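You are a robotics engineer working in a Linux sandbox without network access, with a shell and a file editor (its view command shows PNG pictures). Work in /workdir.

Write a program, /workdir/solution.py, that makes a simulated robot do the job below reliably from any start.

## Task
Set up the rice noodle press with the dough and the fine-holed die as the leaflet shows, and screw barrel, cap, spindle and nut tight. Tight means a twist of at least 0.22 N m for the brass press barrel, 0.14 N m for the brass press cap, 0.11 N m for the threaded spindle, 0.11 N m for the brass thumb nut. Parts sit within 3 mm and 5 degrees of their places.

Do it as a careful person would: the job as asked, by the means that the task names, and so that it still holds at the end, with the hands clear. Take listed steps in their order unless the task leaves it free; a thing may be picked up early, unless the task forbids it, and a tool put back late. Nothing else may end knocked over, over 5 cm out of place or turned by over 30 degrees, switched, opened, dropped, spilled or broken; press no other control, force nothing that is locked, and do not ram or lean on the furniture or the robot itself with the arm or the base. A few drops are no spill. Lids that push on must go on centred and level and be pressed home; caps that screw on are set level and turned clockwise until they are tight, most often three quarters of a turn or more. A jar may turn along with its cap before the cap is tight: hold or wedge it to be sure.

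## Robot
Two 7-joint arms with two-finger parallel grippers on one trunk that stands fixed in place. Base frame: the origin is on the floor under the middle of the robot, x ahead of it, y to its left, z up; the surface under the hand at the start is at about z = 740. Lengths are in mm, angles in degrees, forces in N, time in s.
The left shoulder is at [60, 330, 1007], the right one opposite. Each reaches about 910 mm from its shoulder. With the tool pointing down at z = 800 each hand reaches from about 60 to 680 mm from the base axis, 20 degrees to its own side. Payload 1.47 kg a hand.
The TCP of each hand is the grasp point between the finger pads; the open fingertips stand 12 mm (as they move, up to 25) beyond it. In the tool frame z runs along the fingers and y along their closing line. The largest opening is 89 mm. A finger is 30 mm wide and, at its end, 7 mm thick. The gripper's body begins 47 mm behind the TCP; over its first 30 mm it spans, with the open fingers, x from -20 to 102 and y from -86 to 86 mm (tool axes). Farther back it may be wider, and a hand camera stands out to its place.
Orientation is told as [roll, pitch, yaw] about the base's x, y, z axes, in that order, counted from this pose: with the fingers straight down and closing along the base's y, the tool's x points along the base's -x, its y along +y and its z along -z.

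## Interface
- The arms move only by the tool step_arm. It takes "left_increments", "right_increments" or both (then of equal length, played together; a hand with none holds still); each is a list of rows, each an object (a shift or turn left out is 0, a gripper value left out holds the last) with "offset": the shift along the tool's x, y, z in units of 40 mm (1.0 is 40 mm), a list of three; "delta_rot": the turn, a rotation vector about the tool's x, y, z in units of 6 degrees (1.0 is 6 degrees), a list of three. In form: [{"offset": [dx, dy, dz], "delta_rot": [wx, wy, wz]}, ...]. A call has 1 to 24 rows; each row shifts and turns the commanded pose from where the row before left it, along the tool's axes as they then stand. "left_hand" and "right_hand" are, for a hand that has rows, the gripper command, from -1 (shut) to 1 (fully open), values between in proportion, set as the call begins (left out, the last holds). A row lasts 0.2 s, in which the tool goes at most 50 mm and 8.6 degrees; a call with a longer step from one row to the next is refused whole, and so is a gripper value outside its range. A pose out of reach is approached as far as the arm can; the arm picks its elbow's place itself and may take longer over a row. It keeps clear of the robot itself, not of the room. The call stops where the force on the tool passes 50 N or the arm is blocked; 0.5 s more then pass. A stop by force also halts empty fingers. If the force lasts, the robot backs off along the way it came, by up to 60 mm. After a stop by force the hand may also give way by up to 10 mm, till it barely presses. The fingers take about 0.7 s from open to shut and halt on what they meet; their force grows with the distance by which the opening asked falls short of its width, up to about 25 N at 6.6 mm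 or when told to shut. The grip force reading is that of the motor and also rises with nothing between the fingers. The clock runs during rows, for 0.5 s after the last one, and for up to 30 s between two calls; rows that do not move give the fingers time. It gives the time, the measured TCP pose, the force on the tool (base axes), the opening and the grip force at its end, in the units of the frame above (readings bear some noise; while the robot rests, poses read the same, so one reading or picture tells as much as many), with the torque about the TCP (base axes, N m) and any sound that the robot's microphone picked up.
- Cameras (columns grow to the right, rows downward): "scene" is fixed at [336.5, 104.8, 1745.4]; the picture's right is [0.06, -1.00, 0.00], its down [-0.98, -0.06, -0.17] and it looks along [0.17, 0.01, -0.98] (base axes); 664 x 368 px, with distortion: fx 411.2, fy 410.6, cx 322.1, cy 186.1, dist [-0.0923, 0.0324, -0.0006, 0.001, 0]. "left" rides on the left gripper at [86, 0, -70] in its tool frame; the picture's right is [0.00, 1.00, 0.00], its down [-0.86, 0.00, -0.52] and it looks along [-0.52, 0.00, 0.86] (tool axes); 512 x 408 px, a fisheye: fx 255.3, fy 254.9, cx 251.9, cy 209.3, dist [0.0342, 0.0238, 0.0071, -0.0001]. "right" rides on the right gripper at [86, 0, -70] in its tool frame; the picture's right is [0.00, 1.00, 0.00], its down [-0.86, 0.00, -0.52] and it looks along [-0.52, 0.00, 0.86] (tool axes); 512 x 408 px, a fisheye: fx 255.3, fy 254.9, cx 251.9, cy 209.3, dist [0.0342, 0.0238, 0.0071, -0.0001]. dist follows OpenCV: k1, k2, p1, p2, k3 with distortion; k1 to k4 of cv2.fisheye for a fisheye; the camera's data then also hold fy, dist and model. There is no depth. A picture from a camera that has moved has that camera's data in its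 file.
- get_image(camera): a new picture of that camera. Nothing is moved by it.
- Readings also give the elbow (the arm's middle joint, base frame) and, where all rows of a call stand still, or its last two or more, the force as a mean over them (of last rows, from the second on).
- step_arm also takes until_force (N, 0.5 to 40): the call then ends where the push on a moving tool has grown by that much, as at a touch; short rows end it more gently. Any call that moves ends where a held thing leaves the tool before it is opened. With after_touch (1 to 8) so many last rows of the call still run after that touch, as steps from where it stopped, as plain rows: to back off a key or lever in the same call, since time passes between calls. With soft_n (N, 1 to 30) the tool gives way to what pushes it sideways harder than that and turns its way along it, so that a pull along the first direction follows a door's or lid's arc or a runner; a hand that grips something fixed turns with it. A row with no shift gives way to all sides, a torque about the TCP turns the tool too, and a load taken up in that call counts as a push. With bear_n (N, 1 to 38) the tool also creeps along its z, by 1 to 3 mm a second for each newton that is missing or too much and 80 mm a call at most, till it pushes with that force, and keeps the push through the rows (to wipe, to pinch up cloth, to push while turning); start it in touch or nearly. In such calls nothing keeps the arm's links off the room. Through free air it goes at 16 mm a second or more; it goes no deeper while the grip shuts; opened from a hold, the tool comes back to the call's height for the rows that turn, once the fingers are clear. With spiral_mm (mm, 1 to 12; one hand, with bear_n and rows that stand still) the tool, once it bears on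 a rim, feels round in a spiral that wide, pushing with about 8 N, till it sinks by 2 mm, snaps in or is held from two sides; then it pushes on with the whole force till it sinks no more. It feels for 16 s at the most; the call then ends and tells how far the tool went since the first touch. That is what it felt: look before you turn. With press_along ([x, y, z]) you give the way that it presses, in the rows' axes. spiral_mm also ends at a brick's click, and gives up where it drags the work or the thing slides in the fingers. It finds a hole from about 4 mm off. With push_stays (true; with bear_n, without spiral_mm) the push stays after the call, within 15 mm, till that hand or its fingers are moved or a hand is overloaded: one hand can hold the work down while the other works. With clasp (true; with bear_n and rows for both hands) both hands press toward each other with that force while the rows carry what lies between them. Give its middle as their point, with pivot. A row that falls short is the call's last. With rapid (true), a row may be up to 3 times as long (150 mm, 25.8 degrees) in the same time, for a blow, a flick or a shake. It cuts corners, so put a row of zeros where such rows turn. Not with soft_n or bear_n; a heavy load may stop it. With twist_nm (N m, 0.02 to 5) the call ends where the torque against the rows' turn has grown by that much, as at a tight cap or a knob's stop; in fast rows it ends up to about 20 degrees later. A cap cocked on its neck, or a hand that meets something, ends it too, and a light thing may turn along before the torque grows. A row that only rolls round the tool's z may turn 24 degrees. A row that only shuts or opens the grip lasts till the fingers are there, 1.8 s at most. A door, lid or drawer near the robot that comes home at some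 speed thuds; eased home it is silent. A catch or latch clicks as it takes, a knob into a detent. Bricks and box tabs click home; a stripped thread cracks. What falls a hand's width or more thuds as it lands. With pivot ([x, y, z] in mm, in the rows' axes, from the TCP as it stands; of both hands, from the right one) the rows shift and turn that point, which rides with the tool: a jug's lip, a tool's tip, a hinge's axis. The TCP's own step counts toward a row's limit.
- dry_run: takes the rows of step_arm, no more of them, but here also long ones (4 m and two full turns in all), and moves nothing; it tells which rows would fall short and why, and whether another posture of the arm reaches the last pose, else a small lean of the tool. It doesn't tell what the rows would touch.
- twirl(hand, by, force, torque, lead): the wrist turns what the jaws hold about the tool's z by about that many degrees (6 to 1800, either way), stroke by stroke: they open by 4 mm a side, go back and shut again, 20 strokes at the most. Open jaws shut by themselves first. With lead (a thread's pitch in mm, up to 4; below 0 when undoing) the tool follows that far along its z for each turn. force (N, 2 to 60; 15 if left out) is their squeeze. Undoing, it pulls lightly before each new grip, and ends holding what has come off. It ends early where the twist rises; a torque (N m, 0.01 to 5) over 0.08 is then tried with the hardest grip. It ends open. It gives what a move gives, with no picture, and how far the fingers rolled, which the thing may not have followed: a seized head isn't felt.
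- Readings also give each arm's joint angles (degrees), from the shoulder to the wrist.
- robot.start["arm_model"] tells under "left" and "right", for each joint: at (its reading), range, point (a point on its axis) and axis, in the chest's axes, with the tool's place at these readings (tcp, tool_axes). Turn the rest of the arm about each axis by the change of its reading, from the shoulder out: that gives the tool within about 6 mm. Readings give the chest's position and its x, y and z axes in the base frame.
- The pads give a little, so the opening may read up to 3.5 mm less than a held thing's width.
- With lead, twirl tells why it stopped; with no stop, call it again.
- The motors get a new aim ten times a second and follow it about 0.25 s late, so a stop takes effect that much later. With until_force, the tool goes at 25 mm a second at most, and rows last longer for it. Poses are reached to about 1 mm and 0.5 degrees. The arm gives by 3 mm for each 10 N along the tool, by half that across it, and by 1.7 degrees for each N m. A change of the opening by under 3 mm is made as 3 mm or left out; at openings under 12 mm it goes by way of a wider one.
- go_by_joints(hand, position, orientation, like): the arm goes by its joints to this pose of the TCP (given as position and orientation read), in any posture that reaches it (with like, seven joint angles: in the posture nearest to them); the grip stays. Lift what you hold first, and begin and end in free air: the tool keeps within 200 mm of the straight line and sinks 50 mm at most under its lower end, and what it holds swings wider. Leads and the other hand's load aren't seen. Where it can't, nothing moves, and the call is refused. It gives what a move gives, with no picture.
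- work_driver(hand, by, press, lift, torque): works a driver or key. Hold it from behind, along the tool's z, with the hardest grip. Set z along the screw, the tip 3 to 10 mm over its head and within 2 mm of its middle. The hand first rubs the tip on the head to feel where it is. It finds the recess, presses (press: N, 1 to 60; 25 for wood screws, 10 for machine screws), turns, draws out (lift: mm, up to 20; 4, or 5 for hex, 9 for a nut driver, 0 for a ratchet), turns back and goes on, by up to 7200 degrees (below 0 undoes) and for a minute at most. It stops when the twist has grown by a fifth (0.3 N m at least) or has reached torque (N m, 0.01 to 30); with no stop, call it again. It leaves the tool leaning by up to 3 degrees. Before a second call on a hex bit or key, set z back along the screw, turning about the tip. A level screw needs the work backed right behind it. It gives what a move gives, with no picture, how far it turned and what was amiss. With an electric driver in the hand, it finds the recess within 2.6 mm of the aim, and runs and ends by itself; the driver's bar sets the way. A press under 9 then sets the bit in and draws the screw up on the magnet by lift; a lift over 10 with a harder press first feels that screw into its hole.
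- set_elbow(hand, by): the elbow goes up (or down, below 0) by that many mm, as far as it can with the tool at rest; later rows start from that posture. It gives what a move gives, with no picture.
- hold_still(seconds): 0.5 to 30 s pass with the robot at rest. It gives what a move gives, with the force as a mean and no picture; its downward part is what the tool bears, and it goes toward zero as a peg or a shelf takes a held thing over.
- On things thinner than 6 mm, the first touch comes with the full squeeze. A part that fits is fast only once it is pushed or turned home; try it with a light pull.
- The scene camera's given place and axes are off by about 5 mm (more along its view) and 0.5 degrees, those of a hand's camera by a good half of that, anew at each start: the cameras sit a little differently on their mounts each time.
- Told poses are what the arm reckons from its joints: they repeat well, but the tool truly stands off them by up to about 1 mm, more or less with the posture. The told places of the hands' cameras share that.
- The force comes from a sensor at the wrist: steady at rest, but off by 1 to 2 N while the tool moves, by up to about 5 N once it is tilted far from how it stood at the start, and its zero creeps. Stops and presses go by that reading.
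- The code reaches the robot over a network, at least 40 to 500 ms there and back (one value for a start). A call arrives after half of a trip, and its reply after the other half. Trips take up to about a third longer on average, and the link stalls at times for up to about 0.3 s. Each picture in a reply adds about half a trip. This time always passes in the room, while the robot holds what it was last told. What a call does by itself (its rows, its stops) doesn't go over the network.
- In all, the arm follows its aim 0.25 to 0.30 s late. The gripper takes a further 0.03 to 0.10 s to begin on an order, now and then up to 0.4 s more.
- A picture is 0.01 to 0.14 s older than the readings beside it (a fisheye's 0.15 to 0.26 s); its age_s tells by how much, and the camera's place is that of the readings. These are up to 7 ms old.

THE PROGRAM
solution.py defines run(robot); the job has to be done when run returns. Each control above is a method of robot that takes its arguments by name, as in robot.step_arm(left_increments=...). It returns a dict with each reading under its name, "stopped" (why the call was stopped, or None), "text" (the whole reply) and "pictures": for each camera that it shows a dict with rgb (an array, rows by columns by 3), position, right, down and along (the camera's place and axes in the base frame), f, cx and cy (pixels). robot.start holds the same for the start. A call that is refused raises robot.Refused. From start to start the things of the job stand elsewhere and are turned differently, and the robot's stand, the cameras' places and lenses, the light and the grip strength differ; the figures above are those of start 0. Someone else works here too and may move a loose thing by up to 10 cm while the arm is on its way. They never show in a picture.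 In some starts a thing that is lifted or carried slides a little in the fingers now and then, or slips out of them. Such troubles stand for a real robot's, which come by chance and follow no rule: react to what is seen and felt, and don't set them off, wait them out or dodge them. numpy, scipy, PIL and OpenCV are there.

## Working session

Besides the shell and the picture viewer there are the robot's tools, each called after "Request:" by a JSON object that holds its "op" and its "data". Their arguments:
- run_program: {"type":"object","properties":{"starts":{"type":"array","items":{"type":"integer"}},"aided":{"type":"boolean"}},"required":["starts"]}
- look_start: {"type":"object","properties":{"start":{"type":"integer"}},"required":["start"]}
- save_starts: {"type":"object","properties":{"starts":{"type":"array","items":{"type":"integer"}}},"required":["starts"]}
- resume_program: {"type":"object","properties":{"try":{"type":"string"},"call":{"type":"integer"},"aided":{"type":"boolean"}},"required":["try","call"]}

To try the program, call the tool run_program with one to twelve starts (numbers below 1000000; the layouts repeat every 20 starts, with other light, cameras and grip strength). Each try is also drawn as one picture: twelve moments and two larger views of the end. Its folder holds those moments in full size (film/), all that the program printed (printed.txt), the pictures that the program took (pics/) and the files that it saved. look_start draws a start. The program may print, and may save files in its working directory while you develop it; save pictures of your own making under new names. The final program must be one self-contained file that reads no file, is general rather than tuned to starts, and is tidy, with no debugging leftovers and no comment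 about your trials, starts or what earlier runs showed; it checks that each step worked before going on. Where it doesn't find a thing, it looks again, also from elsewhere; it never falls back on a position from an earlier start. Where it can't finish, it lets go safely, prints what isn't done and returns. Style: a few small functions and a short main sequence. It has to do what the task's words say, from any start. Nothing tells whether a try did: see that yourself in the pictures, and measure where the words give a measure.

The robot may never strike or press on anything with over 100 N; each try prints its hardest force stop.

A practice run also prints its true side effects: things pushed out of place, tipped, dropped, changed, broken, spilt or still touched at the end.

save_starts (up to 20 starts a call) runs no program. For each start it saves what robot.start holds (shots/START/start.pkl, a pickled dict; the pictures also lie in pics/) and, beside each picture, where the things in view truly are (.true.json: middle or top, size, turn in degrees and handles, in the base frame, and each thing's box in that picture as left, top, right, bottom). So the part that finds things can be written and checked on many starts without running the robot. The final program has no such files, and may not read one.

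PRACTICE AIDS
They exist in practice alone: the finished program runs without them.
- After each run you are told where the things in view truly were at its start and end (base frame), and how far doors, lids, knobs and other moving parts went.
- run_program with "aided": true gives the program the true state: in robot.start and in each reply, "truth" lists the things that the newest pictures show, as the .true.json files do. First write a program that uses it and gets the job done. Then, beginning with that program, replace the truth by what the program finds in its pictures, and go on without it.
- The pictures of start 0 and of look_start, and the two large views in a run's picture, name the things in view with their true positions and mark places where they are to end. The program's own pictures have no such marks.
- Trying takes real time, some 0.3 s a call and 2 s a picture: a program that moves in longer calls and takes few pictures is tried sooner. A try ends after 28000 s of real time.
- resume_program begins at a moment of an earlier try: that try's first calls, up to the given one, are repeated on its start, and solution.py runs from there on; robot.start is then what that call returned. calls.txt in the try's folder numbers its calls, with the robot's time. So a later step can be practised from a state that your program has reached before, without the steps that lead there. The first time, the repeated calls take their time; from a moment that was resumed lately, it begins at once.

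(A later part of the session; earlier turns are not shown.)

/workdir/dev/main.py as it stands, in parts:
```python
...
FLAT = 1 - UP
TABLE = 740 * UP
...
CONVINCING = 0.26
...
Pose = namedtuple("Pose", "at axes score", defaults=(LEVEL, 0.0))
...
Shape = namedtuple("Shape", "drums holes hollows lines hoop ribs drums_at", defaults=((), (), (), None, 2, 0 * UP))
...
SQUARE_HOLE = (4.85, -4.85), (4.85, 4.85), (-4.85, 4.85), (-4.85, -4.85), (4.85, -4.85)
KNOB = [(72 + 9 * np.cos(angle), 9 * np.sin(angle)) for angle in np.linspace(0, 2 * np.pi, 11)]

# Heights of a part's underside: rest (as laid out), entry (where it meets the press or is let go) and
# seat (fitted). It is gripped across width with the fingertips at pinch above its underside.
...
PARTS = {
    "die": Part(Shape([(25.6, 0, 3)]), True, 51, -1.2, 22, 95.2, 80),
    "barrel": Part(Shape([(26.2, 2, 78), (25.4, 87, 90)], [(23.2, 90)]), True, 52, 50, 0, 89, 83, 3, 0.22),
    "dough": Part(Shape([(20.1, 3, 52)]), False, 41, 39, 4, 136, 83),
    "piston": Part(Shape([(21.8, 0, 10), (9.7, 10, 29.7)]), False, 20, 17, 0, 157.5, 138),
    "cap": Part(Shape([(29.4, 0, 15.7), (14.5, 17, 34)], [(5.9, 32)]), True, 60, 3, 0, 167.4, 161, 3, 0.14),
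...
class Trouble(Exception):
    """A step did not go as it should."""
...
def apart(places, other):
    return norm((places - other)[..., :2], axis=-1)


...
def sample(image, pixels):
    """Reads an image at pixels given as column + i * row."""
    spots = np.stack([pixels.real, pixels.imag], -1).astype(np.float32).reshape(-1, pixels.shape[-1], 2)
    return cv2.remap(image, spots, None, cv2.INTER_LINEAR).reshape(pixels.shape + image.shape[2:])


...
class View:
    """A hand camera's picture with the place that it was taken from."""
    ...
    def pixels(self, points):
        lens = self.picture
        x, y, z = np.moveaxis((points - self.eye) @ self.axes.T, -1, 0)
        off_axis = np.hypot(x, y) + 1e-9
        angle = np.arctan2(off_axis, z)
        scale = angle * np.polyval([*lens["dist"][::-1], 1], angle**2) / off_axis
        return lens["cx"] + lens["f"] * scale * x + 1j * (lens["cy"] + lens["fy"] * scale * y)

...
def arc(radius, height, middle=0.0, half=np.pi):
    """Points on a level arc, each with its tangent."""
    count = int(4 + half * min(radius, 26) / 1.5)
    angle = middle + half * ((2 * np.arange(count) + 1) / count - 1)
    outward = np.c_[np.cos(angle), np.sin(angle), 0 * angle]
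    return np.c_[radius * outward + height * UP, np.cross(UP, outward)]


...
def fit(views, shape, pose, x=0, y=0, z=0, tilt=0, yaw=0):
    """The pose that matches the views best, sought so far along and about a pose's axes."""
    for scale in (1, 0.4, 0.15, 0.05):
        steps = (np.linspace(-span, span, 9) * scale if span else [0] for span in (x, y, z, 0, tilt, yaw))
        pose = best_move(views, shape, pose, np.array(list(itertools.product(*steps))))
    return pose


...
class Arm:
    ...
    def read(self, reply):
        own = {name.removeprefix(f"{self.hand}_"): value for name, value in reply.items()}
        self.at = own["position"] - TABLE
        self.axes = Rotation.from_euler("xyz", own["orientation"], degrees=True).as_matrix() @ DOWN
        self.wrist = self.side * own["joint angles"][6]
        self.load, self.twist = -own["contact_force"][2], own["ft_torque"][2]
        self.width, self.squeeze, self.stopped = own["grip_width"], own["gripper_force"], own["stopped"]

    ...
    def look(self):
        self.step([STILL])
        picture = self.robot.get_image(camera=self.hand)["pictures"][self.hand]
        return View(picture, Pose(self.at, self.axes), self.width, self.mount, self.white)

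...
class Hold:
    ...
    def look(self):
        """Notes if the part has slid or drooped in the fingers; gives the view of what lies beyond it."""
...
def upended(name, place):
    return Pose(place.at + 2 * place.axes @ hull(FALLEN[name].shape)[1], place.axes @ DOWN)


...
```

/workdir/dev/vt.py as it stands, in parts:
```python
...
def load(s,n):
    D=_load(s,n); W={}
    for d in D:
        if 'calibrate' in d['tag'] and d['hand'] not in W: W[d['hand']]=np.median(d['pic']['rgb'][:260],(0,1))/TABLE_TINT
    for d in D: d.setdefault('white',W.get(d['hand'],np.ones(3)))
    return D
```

```bash
cd /workdir; sed -n 900,1270p dev/main.py; cat tmp/nutcases.py tmp/gl.py
```

```text
    return min(choices, key=lambda grasp: grasp.cost, default=None)


def hover(bench, name):
    """Brings an open hand just above a loose part, following it if it has been moved."""
    part, views = PARTS[name], []
    for _ in range(5):
        place = bench.places[name]
        grasp = straight_grasp(bench, name, place, bench.fitted)
        grasp = grasp or cheapest(grasps(bench, name, place, bench.fitted, bench.arms, LEANS))
        if not grasp:
            raise Trouble(f"the {name} is out of reach")
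        bench.travel(grasp.arm, shifted(grasp.tool, (top_of(part.shape) - part.pinch + 15) * UP), part.width + LEEWAY)
        views = views[-1:] + [grasp.arm.look()]
        if not spot_part(bench, views, name):
            break
        seen = bench.places[name]
        if norm(seen.at - place.at) < 6 and norm(turn_between(place.axes, seen.axes)) < 10:
            tool = Pose(grasp.tool.at + seen.at - place.at, seen.axes @ place.axes.T @ grasp.tool.axes)
            return grasp._replace(tool=tool, place=seen)
    raise Trouble(f"the {name} is not where it seemed to be")


def close_on(arm, name, width):
    """Shuts the fingers on a part, softly on the dough."""
    if name == "dough":
        arm.grip_softly(width - 5.8)
    else:
        arm.grip(0)
    if not arm.holds(width):
        arm.grip(width + LEEWAY)
        raise Trouble(f"the fingers did not close on the {name}")


def pick_upright(bench, name):
    """Grips a standing part and tells how it sits in the hand."""
    part, grasp = PARTS[name], hover(bench, name)
    arm, tool = grasp.arm, grasp.tool
    del bench.places[name]
    arm.settle(at_least(tool, arm.at[2]), 0.8)
    arm.move(tool, pace=5, until_force=6)
    if arm.at[2] > tool.at[2] + 2.3:
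        bench.places[name] = grasp.place
        bench.blocked.append(tool)
        raise Trouble(f"the fingers met something beside the {name}")
    place = fit([arm.look()], part.shape, grasp.place, 3, 3)
    if place.score < 0.8 * CONVINCING:
        raise Trouble(f"the {name} is not between the fingers")
    arm.settle(shifted(tool, place.at - grasp.place.at), 0.5)
    close_on(arm, name, part.width)
    return Hold(name, grasp._replace(place=place))


def feel_down(bench, grasp, fallen):
    """Lowers the fingers round a toppled part; where they meet something, they ease it aside."""
    arm, jaws = grasp.arm, grasp.tool.axes[:, 1]
    back, away = (10 - fallen.pinch) / 3 * grasp.place.axes[:, 2], np.sign((arm.at - bench.press) @ jaws) * jaws
    for shift in (0 * away, 4 * away, -4 * away, 20 * away, back, -20 * away):
        tool = shifted(grasp.tool, shift * FLAT)
        arm.move(at_least(tool, arm.at[2]), pace=2, until_force=12)
        if not arm.move(tool, pace=4, until_force=5):
            return
        arm.move(shifted(arm, 2.5 * UP))
        if arm.at[2] < tool.at[2] + 10:
            return
    raise Trouble("the fingers find no room beside a fallen part")


def pick_toppled(bench, name):
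    """Grips a toppled part across its axis, if possible leaving free an arm that reaches the press."""
    fallen, places = FALLEN[name], filter(toppled, either_end_up(name, bench.places.pop(name)))
    choices = [grasp for place in places for grasp in grasps(bench, name, place, bench.fitted, bench.arms, LEANS)]
    if not choices:
        raise Trouble(f"the fallen {name} is out of reach")
    grasp = min(choices, key=lambda grasp: grasp.cost - 1000 * reaches_press(bench, bench.other(grasp.arm), name))
    arm, above = grasp.arm, shifted(grasp.tool, (fallen.width / 2 + 35) * UP)
    bench.travel(arm, above, fallen.width + 10)
    arm.settle(above, 0.8)
    feel_down(bench, grasp, fallen)
    close_on(arm, name, fallen.width)
    jaws = grasp.tool.axes[:, 1]
    centred = shifted(grasp.place, (arm.at - grasp.tool.at) @ jaws * jaws)
    return grasp._replace(tool=Pose(arm.at, grasp.tool.axes), place=centred)


def present(bench, grasp):
    """Holds a toppled part high between the arms, its top toward the other hand; gives its pose there."""
    giver, side = grasp.arm, grasp.arm.side
    offset, axes = (grasp.place.at - grasp.tool.at) @ grasp.tool.axes, grasp.tool.axes.T @ grasp.place.axes
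    lean = np.degrees(np.arccos(np.clip(-axes[2, 2], -1, 1))) / 2
    meeting = Pose(np.array([380, 0, skyline(bench.fitted) + lean + 20]),
                   turn([-lean * side, 0, 0]) @ turn(-90 * side * UP) @ DOWN)
    bench.travel(giver, meeting, overhang=40)
    giver.settle(meeting, 1)
    return Pose(giver.at + giver.axes @ offset, giver.axes @ axes)


def take_crosswise(bench, name, giver, place):
    """Grips a presented part from its top with the other hand, between the giver's fingers."""
    taker, outward = bench.other(giver), place.axes[:, 2]
    part = PARTS[name]._replace(pinch=10) if name == "nut" else PARTS[name]
    tools = [pinching(part, place, yaw, 0) for yaw in range(0, 360, 180 if part.shape.lines else 3)]
    tool = min(tools, key=lambda tool: 1000 * abs(tool.axes[:, 1] @ giver.axes[:, 1]) + abs(taker.wrist_at(tool)))
    bench.cross(taker, shifted(tool, 130 * outward), part.width + LEEWAY, 25)
    try:
        taker.settle(shifted(tool, 60 * outward), 0.8)
        taker.move(tool, pace=4, until_force=8)
        taker.settle(tool, 0.5)
        close_on(taker, name, part.width)
    except Trouble:
        taker.move(shifted(taker, 100 * outward))
        raise
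    return Hold(name, Grasp(0, 0, taker, tool, 0, place))


def hand_over(bench, name, grasp):
    """Rights a toppled part by passing it to the other hand; if that fails, lays it back."""
    giver, width = grasp.arm, FALLEN[name].width
    try:
        hold = take_crosswise(bench, name, giver, present(bench, grasp))
    except Trouble:
        if giver.holds(width):
            bench.travel(giver, shifted(grasp.tool, 2 * UP), overhang=40)
        raise
    finally:
        giver.grip(width + LEEWAY)
    giver.move(shifted(giver, -100 * giver.axes[:, 2]))
    bench.travel(hold.arm, hold.arm.pointing_down(hold.arm.at, 0), overhang=hold.offset[2] + 5)
    hold.origin = hold.upright_at(grasp.tool.at * FLAT, 0)
    return hold


def pick(bench, name):
    """Gets a loose part into a hand, however it lies, and tells how it sits there."""
    if name not in bench.places:
        find_part(bench, name)
    for arm in bench.arms:
        arm.raise_elbow()
    if toppled(bench.places[name]):
        hold = hand_over(bench, name, pick_toppled(bench, name))
        if hold.part.rest:
            return hold
        move_to_free_spot(bench, hold, bench.fitted)
    return pick_upright(bench, name)


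def put_down(bench, hold, tool):
    """Sets a held part down gently where the tool's pose puts it, or else where the hand was stopped."""
    arm = hold.arm
    try:
        bench.travel(arm, shifted(tool, 40 * UP), overhang=hold.offset[2] + 5)
        arm.settle(shifted(tool, 35 * UP), 0.7)
    finally:
        arm.lower(hold.height() + 3, pace=3)
        place = hold.pose()
        ground = min(0, hold.part.rest, key=lambda height: abs(height - place.at[2]))
        bench.places[hold.name] = Pose(place.at * FLAT + ground * UP, turn(heading(place.axes[:, 0]) * UP))
        arm.grip(hold.part.width + LEEWAY)


def move_to_free_spot(bench, hold, fitted):
    """Puts a held part on bare table where it can be gripped straight once these parts are fitted."""
    name, cells = hold.name, GRID[::16, ::16].reshape(-1, 3)
    room = gaps(np.c_[cells, cells[:, 2]], np.vstack([bench.clutter, bench.posts(name, bench.fitted)]))
    axes = turn(heading(hold.pose().axes[:, 0]) * UP)
    for cell in cells[np.argsort(0.1 * apart(cells, hold.origin.at) - np.minimum(room, 70))][:80]:
        place = Pose(cell - axes @ hull(FALLEN[name].shape)[1] * FLAT, axes)
        grasp = cheapest(grasps(bench, name, place, bench.fitted, [hold.arm], [hold.lean]))
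        if grasp and grasp.room > 10 and straight_grasp(bench, name, shifted(place, 20 * UP), fitted):
            return put_down(bench, hold, grasp.tool)
    put_down(bench, hold, hold.origin)
    raise Trouble(f"there is no free spot for the {name}")


def make_handy(bench, name, fitted):
    """Moves a part that could not be gripped straight once these parts are fitted."""
    if name in bench.places and not PARTS[name].rest and not straight_grasp(bench, name, bench.places[name], fitted):
        move_to_free_spot(bench, pick(bench, name), fitted)


# ---------------------------------------------------------------- fitting parts

def starting_wrist(bench, hold):
    """Wound back for a thread; for the crank, so that its knob ends out of the way to the nut."""
    if hold.name == "crank" and "nut" in bench.places:
        toward_nut = bench.places["nut"].at - bench.press
        return min(range(-40, WRIST_RANGE - 10, 10),
                   key=lambda wrist: toward_nut @ hold.upright_at(bench.press, wrist - 50).axes @ hold.axes[:, 0])
    return WRIST_RANGE - 15 if hold.part.turns or hold.name == "crank" else np.clip(hold.arm.wrist, -120, 120)


def line_up(bench, hold):
    """Holds a part just above the press, on its axis."""
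    wrist, top = starting_wrist(bench, hold), top_of(press_shape(bench.fitted))
    for aside in (70, -70, 70, -70) if hold.name == "crank" else (0, 0, 70, -70, 0):
        tool, expected = hold.upright_at(bench.press + (top + 25) * UP, wrist), bench.press
        bench.travel(hold.arm, shifted(tool, aside * tool.axes[:, 1]), overhang=hold.offset[2] + 5)
        view = hold.look()
        if hold.axes[2, 2] > -0.96:
            raise Trouble(f"the {hold.name} hangs askew in the fingers")
        if spot_press(bench, [view]) and apart(bench.press, expected) < 4:
            hold.arm.move(hold.upright_at(bench.press + (top + 15) * UP, wrist))
            return hold.arm.settle(hold.upright_at(bench.press + (top + 5) * UP, wrist))
    raise Trouble("the press is not where it seemed to be")


def has_caught(arm):
    """Lifts a held part a little to feel whether the press hangs on its thread."""
    arm.move(shifted(arm, 4 * UP))
    if arm.load < 8:
        return False
    arm.move(shifted(arm, -4 * UP))
    return True


def set_in(hold):
    """Lowers a part to its entry, feeling for the opening if it lands on the rim."""
    arm, entry = hold.arm, hold.part.entry
    hangs = hold.name in ("dough", "piston")
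    for feel in (False, False, True, True):
        if feel and hold.name != "dough":
            arm.step([STILL] * 3, bear_n=4, spiral_mm=3)
        if not arm.lower(max(hold.height() - entry, 0) + (0 if hangs else 12)) and not hangs:
            raise Trouble(f"the {hold.name} met nothing")
        if hold.height() < entry + (8 if hold.name == "spindle" else 2):
            return
        hold.look()
    if not has_caught(arm):
        raise Trouble(f"the {hold.name} does not go in")


def slip_on_square(hold):
    """Turns the crank on the spindle with a slight wiggle until it drops over the square."""
    arm, down = hold.arm, -hold.axes[:, 2]
    start, pressing = Pose(arm.at, arm.axes), {"pivot": hold.offset.tolist(), "press_along": down.tolist()}
    for wiggle in (0.7, 1.1, 0.9, 1.6):
        circling = np.diff(wiggle * np.exp(2j * np.pi * np.arange(10) / 4.5))
        shifts = [hold.axes @ [way.real, way.imag, 0] for way in circling]
        arm.step([np.r_[wiggle * hold.axes[:, 0], 0, 0, 0]])
        for _ in range(8):
            arm.step([np.r_[shift, 1.5 * down] for shift in shifts], bear_n=4, twist_nm=0.08, **pressing)
            if arm.stopped or hold.height() < hold.part.entry - 3:
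                arm.step([np.r_[shift / 2, 0, 0, 0] for shift in shifts], bear_n=6, **pressing)
            if hold.height() < hold.part.seat + 3.5:
                return
        arm.move(Pose(start.at + 4 * UP, arm.axes), shifted(start, 4 * UP))
        arm.settle(shifted(start, 3 * UP))
        arm.lower(12)
    raise Trouble("the crank does not go over the square")


def twist_up(arm, twist, slack):
    """Turns on in small steps until a twist is felt; gives the highest that was."""
    felt = [0]
    while felt[-1] < twist and len(felt) < 15 and arm.wrist > -WRIST_RANGE - 15:
        arm.roll(3)
        felt.append(arm.twist - slack)
    return max(felt)


def screw(bench, hold):
    """Screws a part home stroke by stroke: briskly at first, slowly toward the seat."""
    arm, part = hold.arm, PARTS[hold.name]
    whole, turned, slack = 360 * part.turns, 0, arm.twist
    for _ in range(2 * part.turns + 5):
        stroke, brisk = arm.wrist + WRIST_RANGE, whole - 70 - turned
        if brisk > 10:
            turned += arm.roll(min(stroke, brisk), bear_n=4, twist_nm=1.3 * part.twist)
        else:
            turned += arm.roll(stroke, 6, twist_nm=0.6 * part.twist)
        if arm.stopped and twist_up(arm, 1.6 * part.twist, slack) > 1.3 * part.twist:
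            return
        arm.grip(part.width + 8)
        arm.roll(arm.wrist - WRIST_RANGE)
        height = np.interp(turned, [0, whole], [part.entry, part.seat]) + part.pinch + fingertip(part.width)
        arm.settle(arm.pointing_down(bench.press + height * UP, arm.wrist), 0.5)
        slack = arm.twist
        close_on(arm, hold.name, part.width)
    if not has_caught(arm):
        put_down(bench, hold, hold.origin)
        if hold.name in ("barrel", "nut"):  # Their ends look alike, but only one takes the thread.
            bench.places[hold.name] = upended(hold.name, bench.places[hold.name])
    raise Trouble(f"the {hold.name} does not get tight")


def fills_press(views, part, seat):
    """Whether a part's brass, or else its white, shows all round inside the press."""
    _, green, blue = colours(views, seat.at + arc(15, top_of(part.shape))[:, :3]).T + 0.05
    low, high = np.percentile(1 - blue / green, [20, 70])
    return low > 0.3 if part.brass else high < 0.25 and len(green) > 1


def is_seated(bench, arm, name, axes=LEVEL):
    """Looks whether a part sits in its place; one that lies deep in the press is looked at from right above."""
    part, deep = PARTS[name], name in ("die", "dough")
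    shape = Shape(part.shape.drums[-1:]) if name == "piston" else part.shape
    for wrist in (np.clip(arm.wrist, -120, 120), 60, -60):
        tool = arm.pointing_down(bench.press + (skyline([*bench.fitted, name]) + 45) * UP, wrist)
        arm.move(at_least(arm, tool.at[2]))
        bench.travel(arm, shifted(tool, -70 * deep * tool.axes[:, 0]), WIDEST)
        views = [arm.look()]
        if spot_press(bench, views):
            seat = Pose(bench.press + part.seat * UP, axes)
            seen = fit(views, shape, shifted(seat, 4 * UP), z=7, tilt=10 * (name == "crank"))
            near = seen.score > 0.8 * CONVINCING and norm(seen.at - seat.at) < (7 if name == "crank" else 3)
            if fills_press(views, part, seat) if deep else near:
                bench.places[name] = seat
                return True
    return False


def bring_to_press(bench, hold):
    """Takes a held part to its entry; if that fails, puts it back."""
    if hold.lean or not reaches_press(bench, hold.arm, hold.name):
        move_to_free_spot(bench, hold, bench.fitted)
        raise Trouble(f"the {hold.name} needs another grip")
    try:
        if norm(hold.pose().at - bench.press - hold.part.entry * UP) > 3:
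            line_up(bench, hold)
            set_in(hold)
        if hold.name == "crank":
            slip_on_square(hold)
    except Trouble:
        if hold.firm():
            put_down(bench, hold, hold.origin)
        raise


def install(bench, name):
    """Fetches a part, fits it to the press and checks that it sits there."""
    may_have_fallen_in = name not in bench.places and name in ("die", "dough", "piston")
    if may_have_fallen_in and is_seated(bench, bench.nearest_arm(bench.press), name):
        return
    hold = pick(bench, name)
    bring_to_press(bench, hold)
    try:
        if hold.part.turns:
            screw(bench, hold)
    finally:
        hold.arm.grip(hold.part.width + 7)
    if not is_seated(bench, hold.arm, name, hold.pose().axes):
        raise Trouble(f"the {name} does not sit in its place")


def persist(step, bench, *arguments):
    """Does a step; if it runs into trouble, looks where the press stands and begins anew, a few times."""
    for tries_left in reversed(range(7)):
        try:
            return step(bench, *arguments)
        except Trouble:
            if not tries_left:
                raise
            find_press(bench)


def run(robot):
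    bench, order = Bench(robot), list(PARTS)
    try:
        survey(bench)
        for index, name in enumerate(order):
            persist(make_handy, bench, name, order[:index])
        for name in order:
            persist(install, bench, name)
            bench.fitted.append(name)
    except (Trouble, robot.Refused) as trouble:
        print(f"Not fitted: {', '.join(order[len(bench.fitted):])} ({trouble}).")
    for arm in bench.arms:
        with suppress(Trouble, robot.Refused):
            bench.park(arm)
import sys,pickle,cv2,glob,numpy as np
sys.path.insert(0,'dev'); from main import *
from multiprocessing import Pool
np.set_printoptions(precision=2,suppress=True)
def view(d):
    p=dict(d['pic']); p['rgb']=cv2.imdecode(p['rgb'],1); return View(p,Pose(d['tcp']-TABLE,d['R']),d['w'],d['mount'],d['white'])
def one(f):
    D=pickle.load(open(f,'rb')); out=[]; i=0
    while i<len(D)-2:
        if D[i]['tag'].startswith('nut:') and D[i]['tag'].endswith('look_closely'):
            t=[t for n,t in D[i+2]['truth'].items() if 'nut' in n][0]; c=np.array(t['centre'])-TABLE
            if np.mean([apart(D[i+k]['tcp'],c) for k in range(3)])<75 and t['foot_top_z'][0]<760 and t['foot_top_z'][0]>700 and (t['tilt']<5 or t['tilt']>175):
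                V=[view(D[i+k]) for k in range(3)]; p=resting_near(V,FALLEN['nut'],c*FLAT)
                out.append(dict(f=f[5:-9],i=i,c=c,tilt=t['tilt'],D=D[i:i+3],got=(round(p.axes[2,2],2),round(p.score,3),round(apart(p.at,c),1),looks_like(V,'nut',p)),h=[round(D[i+k]['tcp'][2]-740) for k in range(3)]))
            i+=3
        else: i+=1
    return out
if __name__=='__main__':
    with Pool(6) as P: R=sum(P.map(one,sum((glob.glob(f'runs/{r}_start*/data.pkl') for r in ('020','024','027','028','032','033')),[])),[])
    pickle.dump(R,open('tmp/nutcases.pkl','wb')); rows=[]
    for r in R:
        print(r['f'],r['i'],r['c'],r['tilt'],*r['got'],r['h']); row=[]
        for d in r['D']:
            v=view(d); s=v.pixels(r['c'][None])[0]; im=cv2.getRectSubPix(v.picture['rgb'],(64,64),(s.real,s.imag))[...,::-1]
            im=cv2.resize(im,(160,160),interpolation=cv2.INTER_CUBIC); cv2.putText(im,f"{len(rows)} t{r['tilt']}",(2,14),0,.5,(255,255,0),1); row.append(im)
        rows.append(np.hstack(row))
    while len(rows)%3: rows.append(rows[0]*0)
    cv2.imwrite('tmp/a.png',np.vstack([np.hstack(rows[i:i+3]) for i in range(0,len(rows),3)]))
import sys,pickle,cv2,glob,numpy as np
sys.path.insert(0,'dev'); from main import *
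from multiprocessing import Pool
np.set_printoptions(precision=2,suppress=True)
def view(d):
    p=dict(d['pic']); p['rgb']=cv2.imdecode(p['rgb'],1); return View(p,Pose(d['tcp']-TABLE,d['R']),d['w'],d['mount'],d['white'])
def one(f):
    out=[]
    for i,d in enumerate(pickle.load(open(f,'rb'))):
        n=d['tag'].split(':')[0]
        if d['tag'].endswith('>hover') and PARTS[n].brass and n in d.get('loose',{}) and 'white' in d:
            v=view(d); was=Pose(*d['loose'][n]); part=PARTS[n]
            if was.at[2]>500: return out
            p=fit([v],part.shape,was,4,4)
            if p.score<0.35: continue
            pts=p.at+(outline(part.shape, 1e5 * UP)[:, :3] * [0.8, 0.8, 1])@p.axes.T
            r,g,b=colours([v],pts).T+0.05
            out.append((f[5:-9],i,n,round(p.score,2),round(float(np.percentile(1-b/g,75)),2),round(float(np.median(r/g)),2),int(np.median(sample(v.picture['rgb'],v.pixels(pts)))),int(fine_holes([v],p)) if n=='die' else None))
    return out
with Pool(6) as P: R=sum(P.map(one,sum((glob.glob(f'runs/{r}_start*/data.pkl') for r in ('020','024','027','028','032','033')),[])),[])
print(len(R))
for r in R:
    if r[4]<0.36 or r[5]<0.93 or r[6]>225 or (r[7] is not None and r[7]<16): print(*r)
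```

```bash
cd /workdir; cat > tmp/nutface.py <<'EOF'
import sys,pickle,cv2,glob,numpy as np
sys.path.insert(0,'dev'); from main import *
from multiprocessing import Pool
np.set_printoptions(precision=2,suppress=True)
def view(d):
    p=dict(d['pic']); p['rgb']=cv2.imdecode(p['rgb'],1); return View(p,Pose(d['tcp']-TABLE,d['R']),d['w'],d['mount'],d['white'])
def feat(V,p):
    ring=arc(10.6,14.8)[:,:3]
    out=[]
    for v in V:
        a,b=(np.log(sample(v.rgb[...,1],v.pixels(p.at+ring*[s,s,1]))+.05) for s in (1,.6))
        out.append(np.mean(abs(a-b)))
    e=fit(V,Shape([],[(9,14.8)]),p,0.6,0.6).score
    e2=fit(V,Shape([],[(12.4,14.8)]),p,0.6,0.6).score
    return np.array(out),round(float(e),2),round(float(e2),2)
def one(f):
    out=[]
    for i,d in enumerate(pickle.load(open(f,'rb'))):
        if d['tag'].startswith('nut:') and d['tag'].endswith(('>hover','>pick_upright')) and 'white' in d:
            t=[t for n,t in d['truth'].items() if 'nut' in n]
            if not t: continue
            t=t[0]; c=np.array(t['centre'])-TABLE
            if apart(d['tcp'],c)>15 or not (t['tilt']<5 or t['tilt']>175): continue
            v=view(d); p=fit([v],PARTS['nut'].shape,Pose(c*FLAT),4,4)
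            out.append((f[5:-9],i,d['tag'].split('>')[-1],t['tilt'],round(p.score,2),*feat([v],p)))
    return out
for r in pickle.load(open('tmp/nutcases.pkl','rb')):
    V=[view(d) for d in r['D']]; p=fit(V,PARTS['nut'].shape,Pose(r['c']*FLAT),4,4)
    print(r['f'],r['i'],r['tilt'],round(p.score,2),*feat(V,p))
with Pool(6) as P: R=sum(P.map(one,sum((glob.glob(f'runs/{r}_start*/data.pkl') for r in ('020','024','027','028','032','033')),[])),[])
print(len(R))
for kind in ('hover','pick_upright'):
    U=[r for r in R if r[2]==kind and r[3]<5]
    print(kind,len(U),'score',np.percentile([r[4] for r in U],[0,10,50,90,100]),'uneven',np.percentile([r[5][0] for r in U],[0,10,50,90,100]),'e9',np.percentile([r[6] for r in U],[0,10,50,90,100]),'e12',np.percentile([r[7] for r in U],[0,10,50,90,100]))
for r in R:
    if r[3]>5: print(*r)
EOF
python tmp/nutface.py
```

```text
024_start45 222 180 0.46 [0.67 0.25 0.28] 0.45 0.34
024_start45 234 0 0.67 [0.   0.03 0.02] 0.07 0.7
027_start59 86 0 0.69 [0.02 0.04 0.06] 0.03 0.74
027_start57 105 0 0.65 [0.05 0.03 0.03] 0.08 0.65
027_start50 92 0 0.63 [0.01 0.03 0.03] 0.16 0.66
028_start65 104 180 0.38 [0.46 0.27 0.25] 0.4 0.25
028_start65 116 180 0.38 [0.57 0.29 0.25] 0.42 0.25
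028_start65 128 180 0.43 [0.53 0.25 0.31] 0.4 0.31
028_start65 140 180 0.39 [0.54 0.19 0.3 ] 0.43 0.32
028_start65 152 180 0.39 [0.55 0.19 0.54] 0.48 0.28
028_start65 164 180 0.4 [0.51 0.3  0.42] 0.44 0.25
032_start115 56 0 0.67 [0.01 0.07 0.02] 0.14 0.69
032_start121 93 0 0.69 [0.02 0.03 0.03] 0.17 0.71
032_start121 96 0 0.51 [0.19 0.04 0.03] 0.2 0.59
033_start21 62 0 0.66 [0.02 0.04 0.03] 0.05 0.7
033_start21 75 180 0.51 [0.16 0.4  0.53] 0.39 0.36
033_start21 112 180 0.52 [0.18 0.29 0.47] 0.36 0.38
172
hover 91 score [0.37 0.49 0.58 0.63 0.71] uneven [0.01 0.02 0.03 0.05 0.22] e9 [-0.02  0.02  0.05  0.07  0.1 ] e12 [0.35 0.41 0.53 0.64 0.79]
pick_upright 76 score [0.32 0.47 0.58 0.63 0.67] uneven [0.01 0.02 0.03 0.06 0.19] e9 [-0.03  0.03  0.05  0.07  0.09] e12 [0.28 0.41 0.55 0.64 0.75]
033_start21 78 hover 180 0.38 [0.29] 0.41 0.36
033_start21 79 hover 180 0.39 [0.32] 0.42 0.32
033_start21 80 pick_upright 180 0.34 [0.51] 0.52 0.19
033_start21 101 hover 180 0.4 [0.46] 0.44 0.43
033_start21 102 pick_upright 180 0.37 [0.66] 0.47 0.25
```

```bash
cd /workdir; python - <<'EOF'
s=open('dev/main.py').read()
s=s.replace('''KNOB = [(72 + 9 * np.cos(angle), 9 * np.sin(angle)) for angle in np.linspace(0, 2 * np.pi, 11)]
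''','''KNOB = [(72 + 9 * np.cos(angle), 9 * np.sin(angle)) for angle in np.linspace(0, 2 * np.pi, 11)]
UPTURNED_NUT_FACE = Shape([], [(9, 14.8)])
''')
s=s.replace('''    place = fit([arm.look()], part.shape, grasp.place, 3, 3)
    if place.score < 0.8 * CONVINCING:
        raise Trouble(f"the {name} is not between the fingers")
''','''    views = [arm.look()]
    place = fit(views, part.shape, grasp.place, 3, 3)
    if place.score < 0.8 * CONVINCING:
        raise Trouble(f"the {name} is not between the fingers")
    if name == "nut" and fit(views, UPTURNED_NUT_FACE, place, 0.6, 0.6).score > CONVINCING:
        bench.places[name] = upended(name, place)
        raise Trouble("the nut is upside down")
''')
s=s.replace('''        if hold.name in ("barrel", "nut"):  # Their ends look alike, but only one takes the thread.
''','''        if hold.name == "barrel":  # Its ends look alike, but only one fits the stand.
''')
open('dev/main.py','w').write(s)
EOF
diff dev/main_033.py dev/main.py; cat dev/build.sh dev/res21.py; ls runs | tail -5; grep -n "LOOK 7[4-9]\|LOOK 8[0-2]\|LOOK 10[0-3]" runs/033_start21/log.txt; head -5 runs/034_start21/calls.txt; wc -l runs/034_start21/calls.txt runs/033_start21/calls.txt
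```

```text
43a44
> UPTURNED_NUT_FACE = Shape([], [(9, 14.8)])
204a206,208
>     def glares(self, points):
>         return np.median(sample(self.picture["rgb"], self.pixels(points))) > 210
> 
382c386
<     """Whether the views show brass, or else no colour at all, where a part would stand."""
---
>     """Whether the views show brass or its glare, or else no colour at all, where a part would stand."""
386c390,391
<     red, green, blue = colours(views, pose.at + inside @ pose.axes.T).T + 0.05
---
>     points = pose.at + inside @ pose.axes.T
>     red, green, blue = colours(views, points).T + 0.05
388c393,394
<         return np.percentile(1 - blue / green, 75) > 0.25 and np.median(red / green) > 0.9
---
>         washed_out = pose.score > 2 * CONVINCING and all(view.glares(points) for view in views)
>         return washed_out or np.percentile(1 - blue / green, 75) > 0.25 and np.median(red / green) > 0.9
849a856,859
> def upended(name, place):
>     return Pose(place.at + 2 * place.axes @ hull(FALLEN[name].shape)[1], place.axes @ DOWN)
> 
> 
852,854c862
<     if name not in ("die", "barrel", "dough"):
<         return [place]
<     return [place, Pose(place.at + 2 * place.axes @ hull(FALLEN[name].shape)[1], place.axes @ DOWN)]
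---
>     return [place, upended(name, place)] if name in ("die", "barrel", "dough") else [place]
938c946,947
<     place = fit([arm.look()], part.shape, grasp.place, 3, 3)
---
>     views = [arm.look()]
>     place = fit(views, part.shape, grasp.place, 3, 3)
940a950,952
>     if name == "nut" and fit(views, UPTURNED_NUT_FACE, place, 0.6, 0.6).score > CONVINCING:
>         bench.places[name] = upended(name, place)
>         raise Trouble("the nut is upside down")
1171c1183
<     if not has_caught(arm):  # The barrel's ends look alike, but only one fits the stand.
---
>     if not has_caught(arm):
1173c1185,1186
<         bench.places[hold.name] = either_end_up(hold.name, bench.places[hold.name])[-1]
---
>         if hold.name == "barrel":  # Its ends look alike, but only one fits the stand.
>             bench.places[hold.name] = upended(hold.name, bench.places[hold.name])
#!/bin/bash
# build.sh [extra files]: debug build with pictures at the handover
cd /workdir/dev; (sed 's/^        close_on(taker, name, part.width)$/        taker.look(); giver.look(); close_on(taker, name, part.width)/; s/^    close_on(arm, name, fallen.width)$/    arm.look(); close_on(arm, name, fallen.width)/' main.py; cat "$@" wrap.py) > ../solution.py


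def run(robot):
    import pickle
    D = pickle.load(open('/workdir/runs/033_start21/data.pkl', 'rb'))
    def view(d):
        p = dict(d['pic']); p['rgb'] = cv2.imdecode(p['rgb'], 1); return View(p, Pose(d['tcp'] - TABLE, d['R']), d['w'], d['mount'], d['white'])
    bench, d = Bench(robot), D[101]
    for arm in bench.arms:
        last = [x for x in D[:101] if x['hand'] == arm.hand][-1]; arm.mount, arm.white = last['mount'], last['white']
    bench.press, bench.fitted, bench.places = d['press'], d['fitted'], {k: Pose(*p) for k, p in d['loose'].items()}
    bench.clutter = pickle.load(open('/workdir/runs/033_start21/clutter.pkl', 'rb'))
    bench.first_views = [view(x) for x in D if x['tag'] == ':survey>look_round']
    persist(install, bench, 'nut')
    bench.fitted.append('nut')
    for arm in bench.arms:
        bench.park(arm)
033_start35
033_start36
033_start39
033_start41
034_start21
501:499 LOOK 74 nut:pick>find_part>fresh_views>look_round ring [525.5  15. ] -90.0 known [525.4  15.1   0. ] TRUE [693.0, 277.0, 747.0] bottom 0.0 tilt 180 yaw -159.0 rel [-239.3  440.4  338.2]
506:504 LOOK 75 nut:pick>find_part>spot_fallen>look_closely ring [525.5  15. ] -90.0 known [525.4  15.1   0. ] TRUE [693.0, 277.0, 747.0] bottom 0.0 tilt 180 yaw -159.0 rel [ 13.5 -46.7 145.9]
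511:509 LOOK 76 nut:pick>find_part>spot_fallen>look_closely ring [525.5  15. ] -90.0 known [525.4  15.1   0. ] TRUE [693.0, 277.0, 747.0] bottom 0.0 tilt 180 yaw -159.0 rel [ 41.5  23.1 116.3]
516:514 LOOK 77 nut:pick>find_part>spot_fallen>look_closely ring [525.5  15. ] -90.0 known [525.4  15.1   0. ] TRUE [693.0, 277.0, 747.0] bottom 0.0 tilt 180 yaw -159.0 rel [-30.6 -11.4  85.2]
523:521 LOOK 78 nut:pick>pick_upright>hover ring [525.5  15. ] -90.0 known [525.4  15.1   0. ] TRUE [693.0, 277.0, 747.0] bottom 0.0 tilt 180 yaw -159.0 rel [ 2.6  0.2 48. ]
528:526 LOOK 79 nut:pick>pick_upright>hover ring [525.5  15. ] -90.0 known [525.4  15.1   0. ] TRUE [693.0, 277.0, 747.0] bottom 0.0 tilt 180 yaw -159.0 rel [-0.6 -0.9 49.1]
532:530 LOOK 80 nut:pick>pick_upright ring [525.5  15. ] -90.0 known [525.4  15.1   0. ] TRUE [693.0, 277.0, 747.0] bottom 0.0 tilt 180 yaw -159.0 rel [-1.3  0.6 23.8]
546:543 LOOK 81 :find_press>fresh_views>look_round ring [525.5  15. ] -90.0 known [525.4  15.1   0. ]
549:546 LOOK 82 :find_press>fresh_views>look_round ring [525.5  15. ] -90.0 known [525.4  15.1   0. ]
626:623 LOOK 100 nut:pick>find_part>spot_fallen>look_closely ring [525.5  15. ] -90.0 known [525.8  14.8   0. ] TRUE [775.0, 334.0, 747.0] bottom 0.0 tilt 180 yaw 179.0 rel [ 81.4 489.7 107.2]
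635:632 LOOK 101 nut:pick>pick_upright>hover ring [525.5  15. ] -90.0 known [525.8  14.8   0. ] TRUE [775.0, 334.0, 747.0] bottom 0.0 tilt 180 yaw 179.0 rel [ 0.8  3.1 48.3]
639:636 LOOK 102 nut:pick>pick_upright ring [525.5  15. ] -90.0 known [525.8  14.8   0. ] TRUE [775.0, 334.0, 747.0] bottom 0.0 tilt 180 yaw 179.0 rel [-1.1  0.8 23.8]
646:643 LOOK 103 nut:bring_to_press>line_up>look ring [525.5  15. ] -90.0 known [525.8  14.8   0. ] TRUE [526.0, 14.0, 1037.0] bottom 290.0 tilt 179 yaw 143.0 rel [-0.1  0.5 24.5]
1 0.9 s step_arm
2 1.1 s get_image
3 2.2 s step_arm
4 2.5 s get_image
5 5.2 s step_arm
 1255 runs/034_start21/calls.txt
  958 runs/033_start21/calls.txt
 2213 total
```

```bash
cd /workdir; ls runs/034_start21; diff <(head -700 runs/034_start21/calls.txt) <(head -700 runs/033_start21/calls.txt) | head -4; sed -n 622,636p runs/033_start21/calls.txt; dev/build.sh res21.py
```

```text
calls.txt
clutter.pkl
data.pkl
film
film.png
log.txt
pics
printed.txt
solution.py
629,700c629,700
< 629 1343.7 s set_elbow
< 630 1344.8 s set_elbow
< 631 1345.9 s step_arm
622 1327.8 s step_arm
623 1328.0 s get_image
624 1332.3 s set_elbow
625 1334.1 s set_elbow
626 1336.5 s step_arm
627 1339.5 s step_arm
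628 1342.2 s step_arm
629 1355.2 s step_arm
630 1357.2 s step_arm
631 1358.2 s step_arm
632 1358.3 s get_image
633 1359.5 s step_arm
634 1361.4 s step_arm
635 1362.4 s step_arm
636 1362.6 s get_image
```

Request:
{"op": "resume_program", "data": {"try": "033_start21", "call": 628, "aided": true}}

```text
start 21: the program ran to its end; ended at 1856 s after 230 calls; force stops 0; side effects: none; picture: runs/035_start21/film.png
truly, at the start (base frame, mm): three-legged press stand middle [530.0, 16.0, 787.0], turned -90.0 degrees; fine-holed die middle [327.0, 115.0, 763.0], turned 95.0 degrees; rice dough roll middle [474.0, 167.0, 771.0], turned 112.0 degrees; steel piston middle [665.0, -63.0, 755.0], turned 158.0 degrees; press crank middle [447.0, -124.0, 765.0], turned 89.0 degrees; brass press barrel middle [609.0, 198.0, 785.0], turned 23.0 degrees; brass press cap middle [544.0, -125.0, 757.0], turned 15.0 degrees; threaded spindle middle [340.0, -45.0, 796.0], turned 95.0 degrees; brass thumb nut middle [683.0, 96.0, 747.0], turned 32.0 degrees; tiffin fork middle [406.0, 318.0, 811.0], turned -90.0 degrees; tiffin spoon middle [342.0, 318.0, 811.0], turned -90.0 degrees; small steel saucer middle [474.0, 167.0, 745.0], turned 112.0 degrees; star die middle [321.0, 197.0, 763.0], turned 95.0 degrees; wide-holed die middle [334.0, 33.0, 763.0], turned 95.0 degrees; wooden die board middle [330.0, 79.0, 758.0], turned -85.0 degrees; wooden cutlery block middle [374.0, 320.0, 758.0], turned -90.0 degrees
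truly, at the end (base frame, mm): three-legged press stand middle [530.0, 15.0, 787.0], turned -90.0 degrees; press crank middle [549.0, -9.0, 1009.0], turned -47.0 degrees; brass press barrel middle [526.0, 15.0, 868.0], turned 92.0 degrees; brass press cap middle [526.0, 15.0, 918.0], turned -101.0 degrees; threaded spindle middle [526.0, 15.0, 957.0], turned -134.0 degrees; brass thumb nut middle [526.0, 15.0, 1002.0], turned 142.0 degrees; tiffin fork middle [406.0, 318.0, 811.0], turned -90.0 degrees; tiffin spoon middle [342.0, 318.0, 811.0], turned -90.0 degrees; folded blue t-shirt middle [389.0, -387.0, 771.0], turned -89.0 degrees; sauce cup middle [434.0, 422.0, 755.0], turned 90.0 degrees; stew cup middle [434.0, 508.0, 755.0], turned 90.0 degrees; folded blue t-shirt middle [399.0, -383.0, 750.0], turned -91.0 degrees; teal cup lid middle [349.0, 422.0, 746.0], turned 90.0 degrees; teal cup lid middle [349.0, 508.0, 746.0], turned 90.0 degrees; wooden cutlery block middle [374.0, 320.0, 758.0], turned -90.0 degrees; tiffin carrier frame middle [529.0, 625.0, 838.0], turned -90.0 degrees
TROUBLE 11 1366.1 nut:pick>pick_upright the nut is upside down
TROUBLE 81 1543.0 nut:bring_to_press>line_up>travel stopped in row 6 (left hand): the held thing left the tool; 
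calls 230 time 1855.4 cpu 27
```

View /workdir/runs/035_start21/film.png

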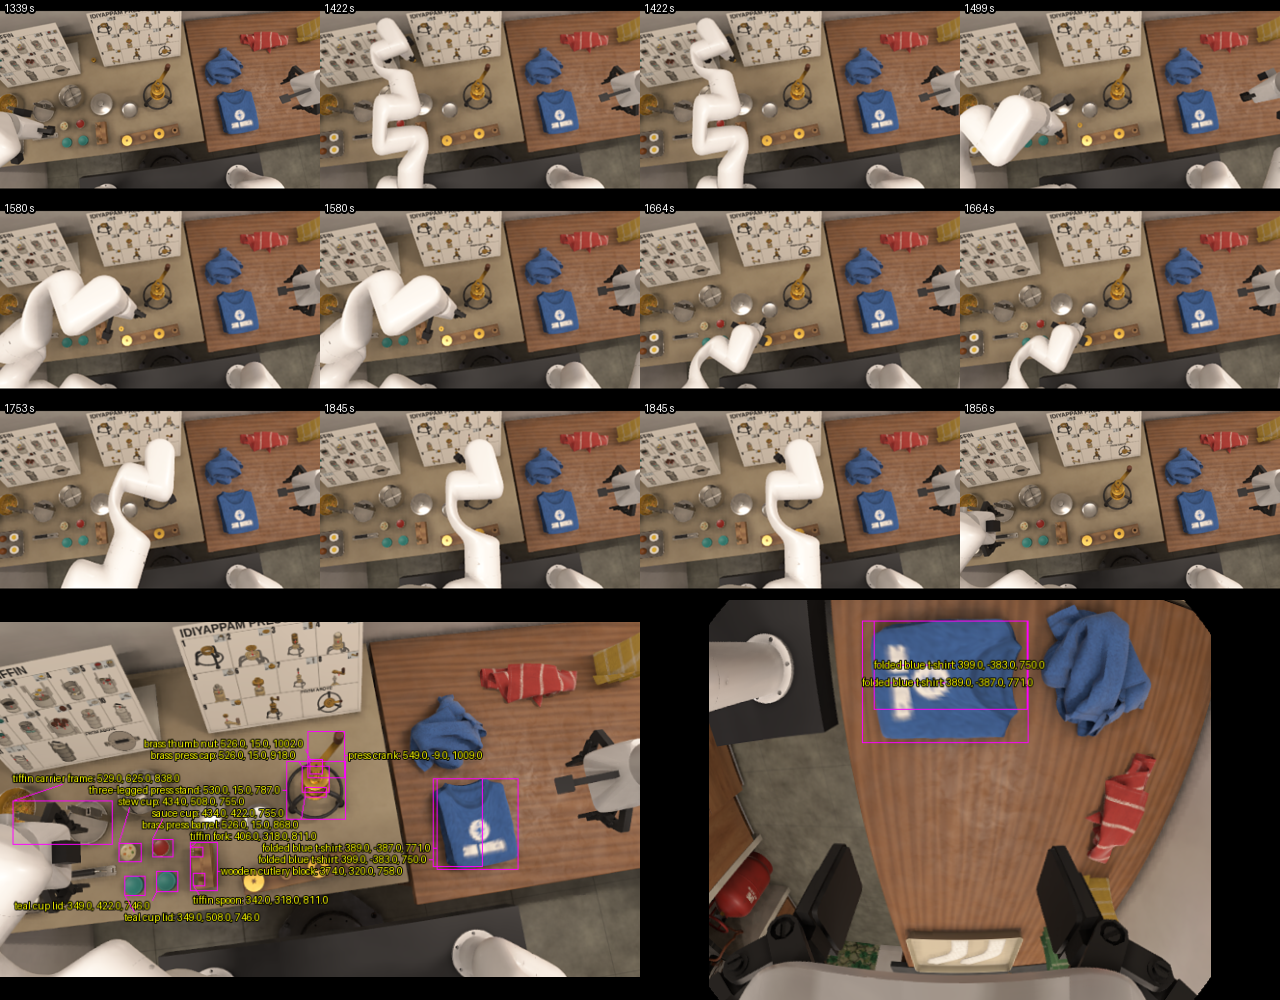

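```bash
cd /workdir; grep -c "leant\|blocked" runs/035_start21/log.txt; cp dev/main.py dev/main_036.py; cp dev/main.py solution.py; awk 'length>120' solution.py | wc -l; grep -n "#" solution.py; grep -n "open(\|pickle\|truth\|print(" solution.py; python -m pyflakes solution.py 2>&1 | head
```

```text
0
0
35:# A shape stands on its origin: drums (radius, bottom, top) that show so many lines along them, holes from
36:# above and hollows from below (radius, height), level polylines (corners, height) and a wire hoop (radius,
37:# height, wire radius).
46:# Heights of a part's underside: rest (as laid out), entry (where it meets the press or is let go) and
47:# seat (fitted). It is gripped across width with the fingertips at pinch above its underside.
48:# A threaded part takes so many turns from entry to seat and is tight at twist (N m).
61:# A fallen part shows its whole shape, with a match above sure. It rests upright or at one of some
62:# tilts (roll, pitch), and is then gripped across width with the fingers no nearer its top than pinch.
82:# ---------------------------------------------------------------- geometry
137:# ---------------------------------------------------------------- seeing
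460:# ---------------------------------------------------------------- moving
631:            elif name == "crank":  # Which way it will point is not known yet.
675:# ---------------------------------------------------------------- finding things
787:# ---------------------------------------------------------------- fetching parts
1085:# ---------------------------------------------------------------- fitting parts
1185:        if hold.name == "barrel":  # Its ends look alike, but only one fits the stand.
1270:        print(f"Not fitted: {', '.join(order[len(bench.fitted):])} ({trouble}).")
python3.13: No module named pyflakes
```

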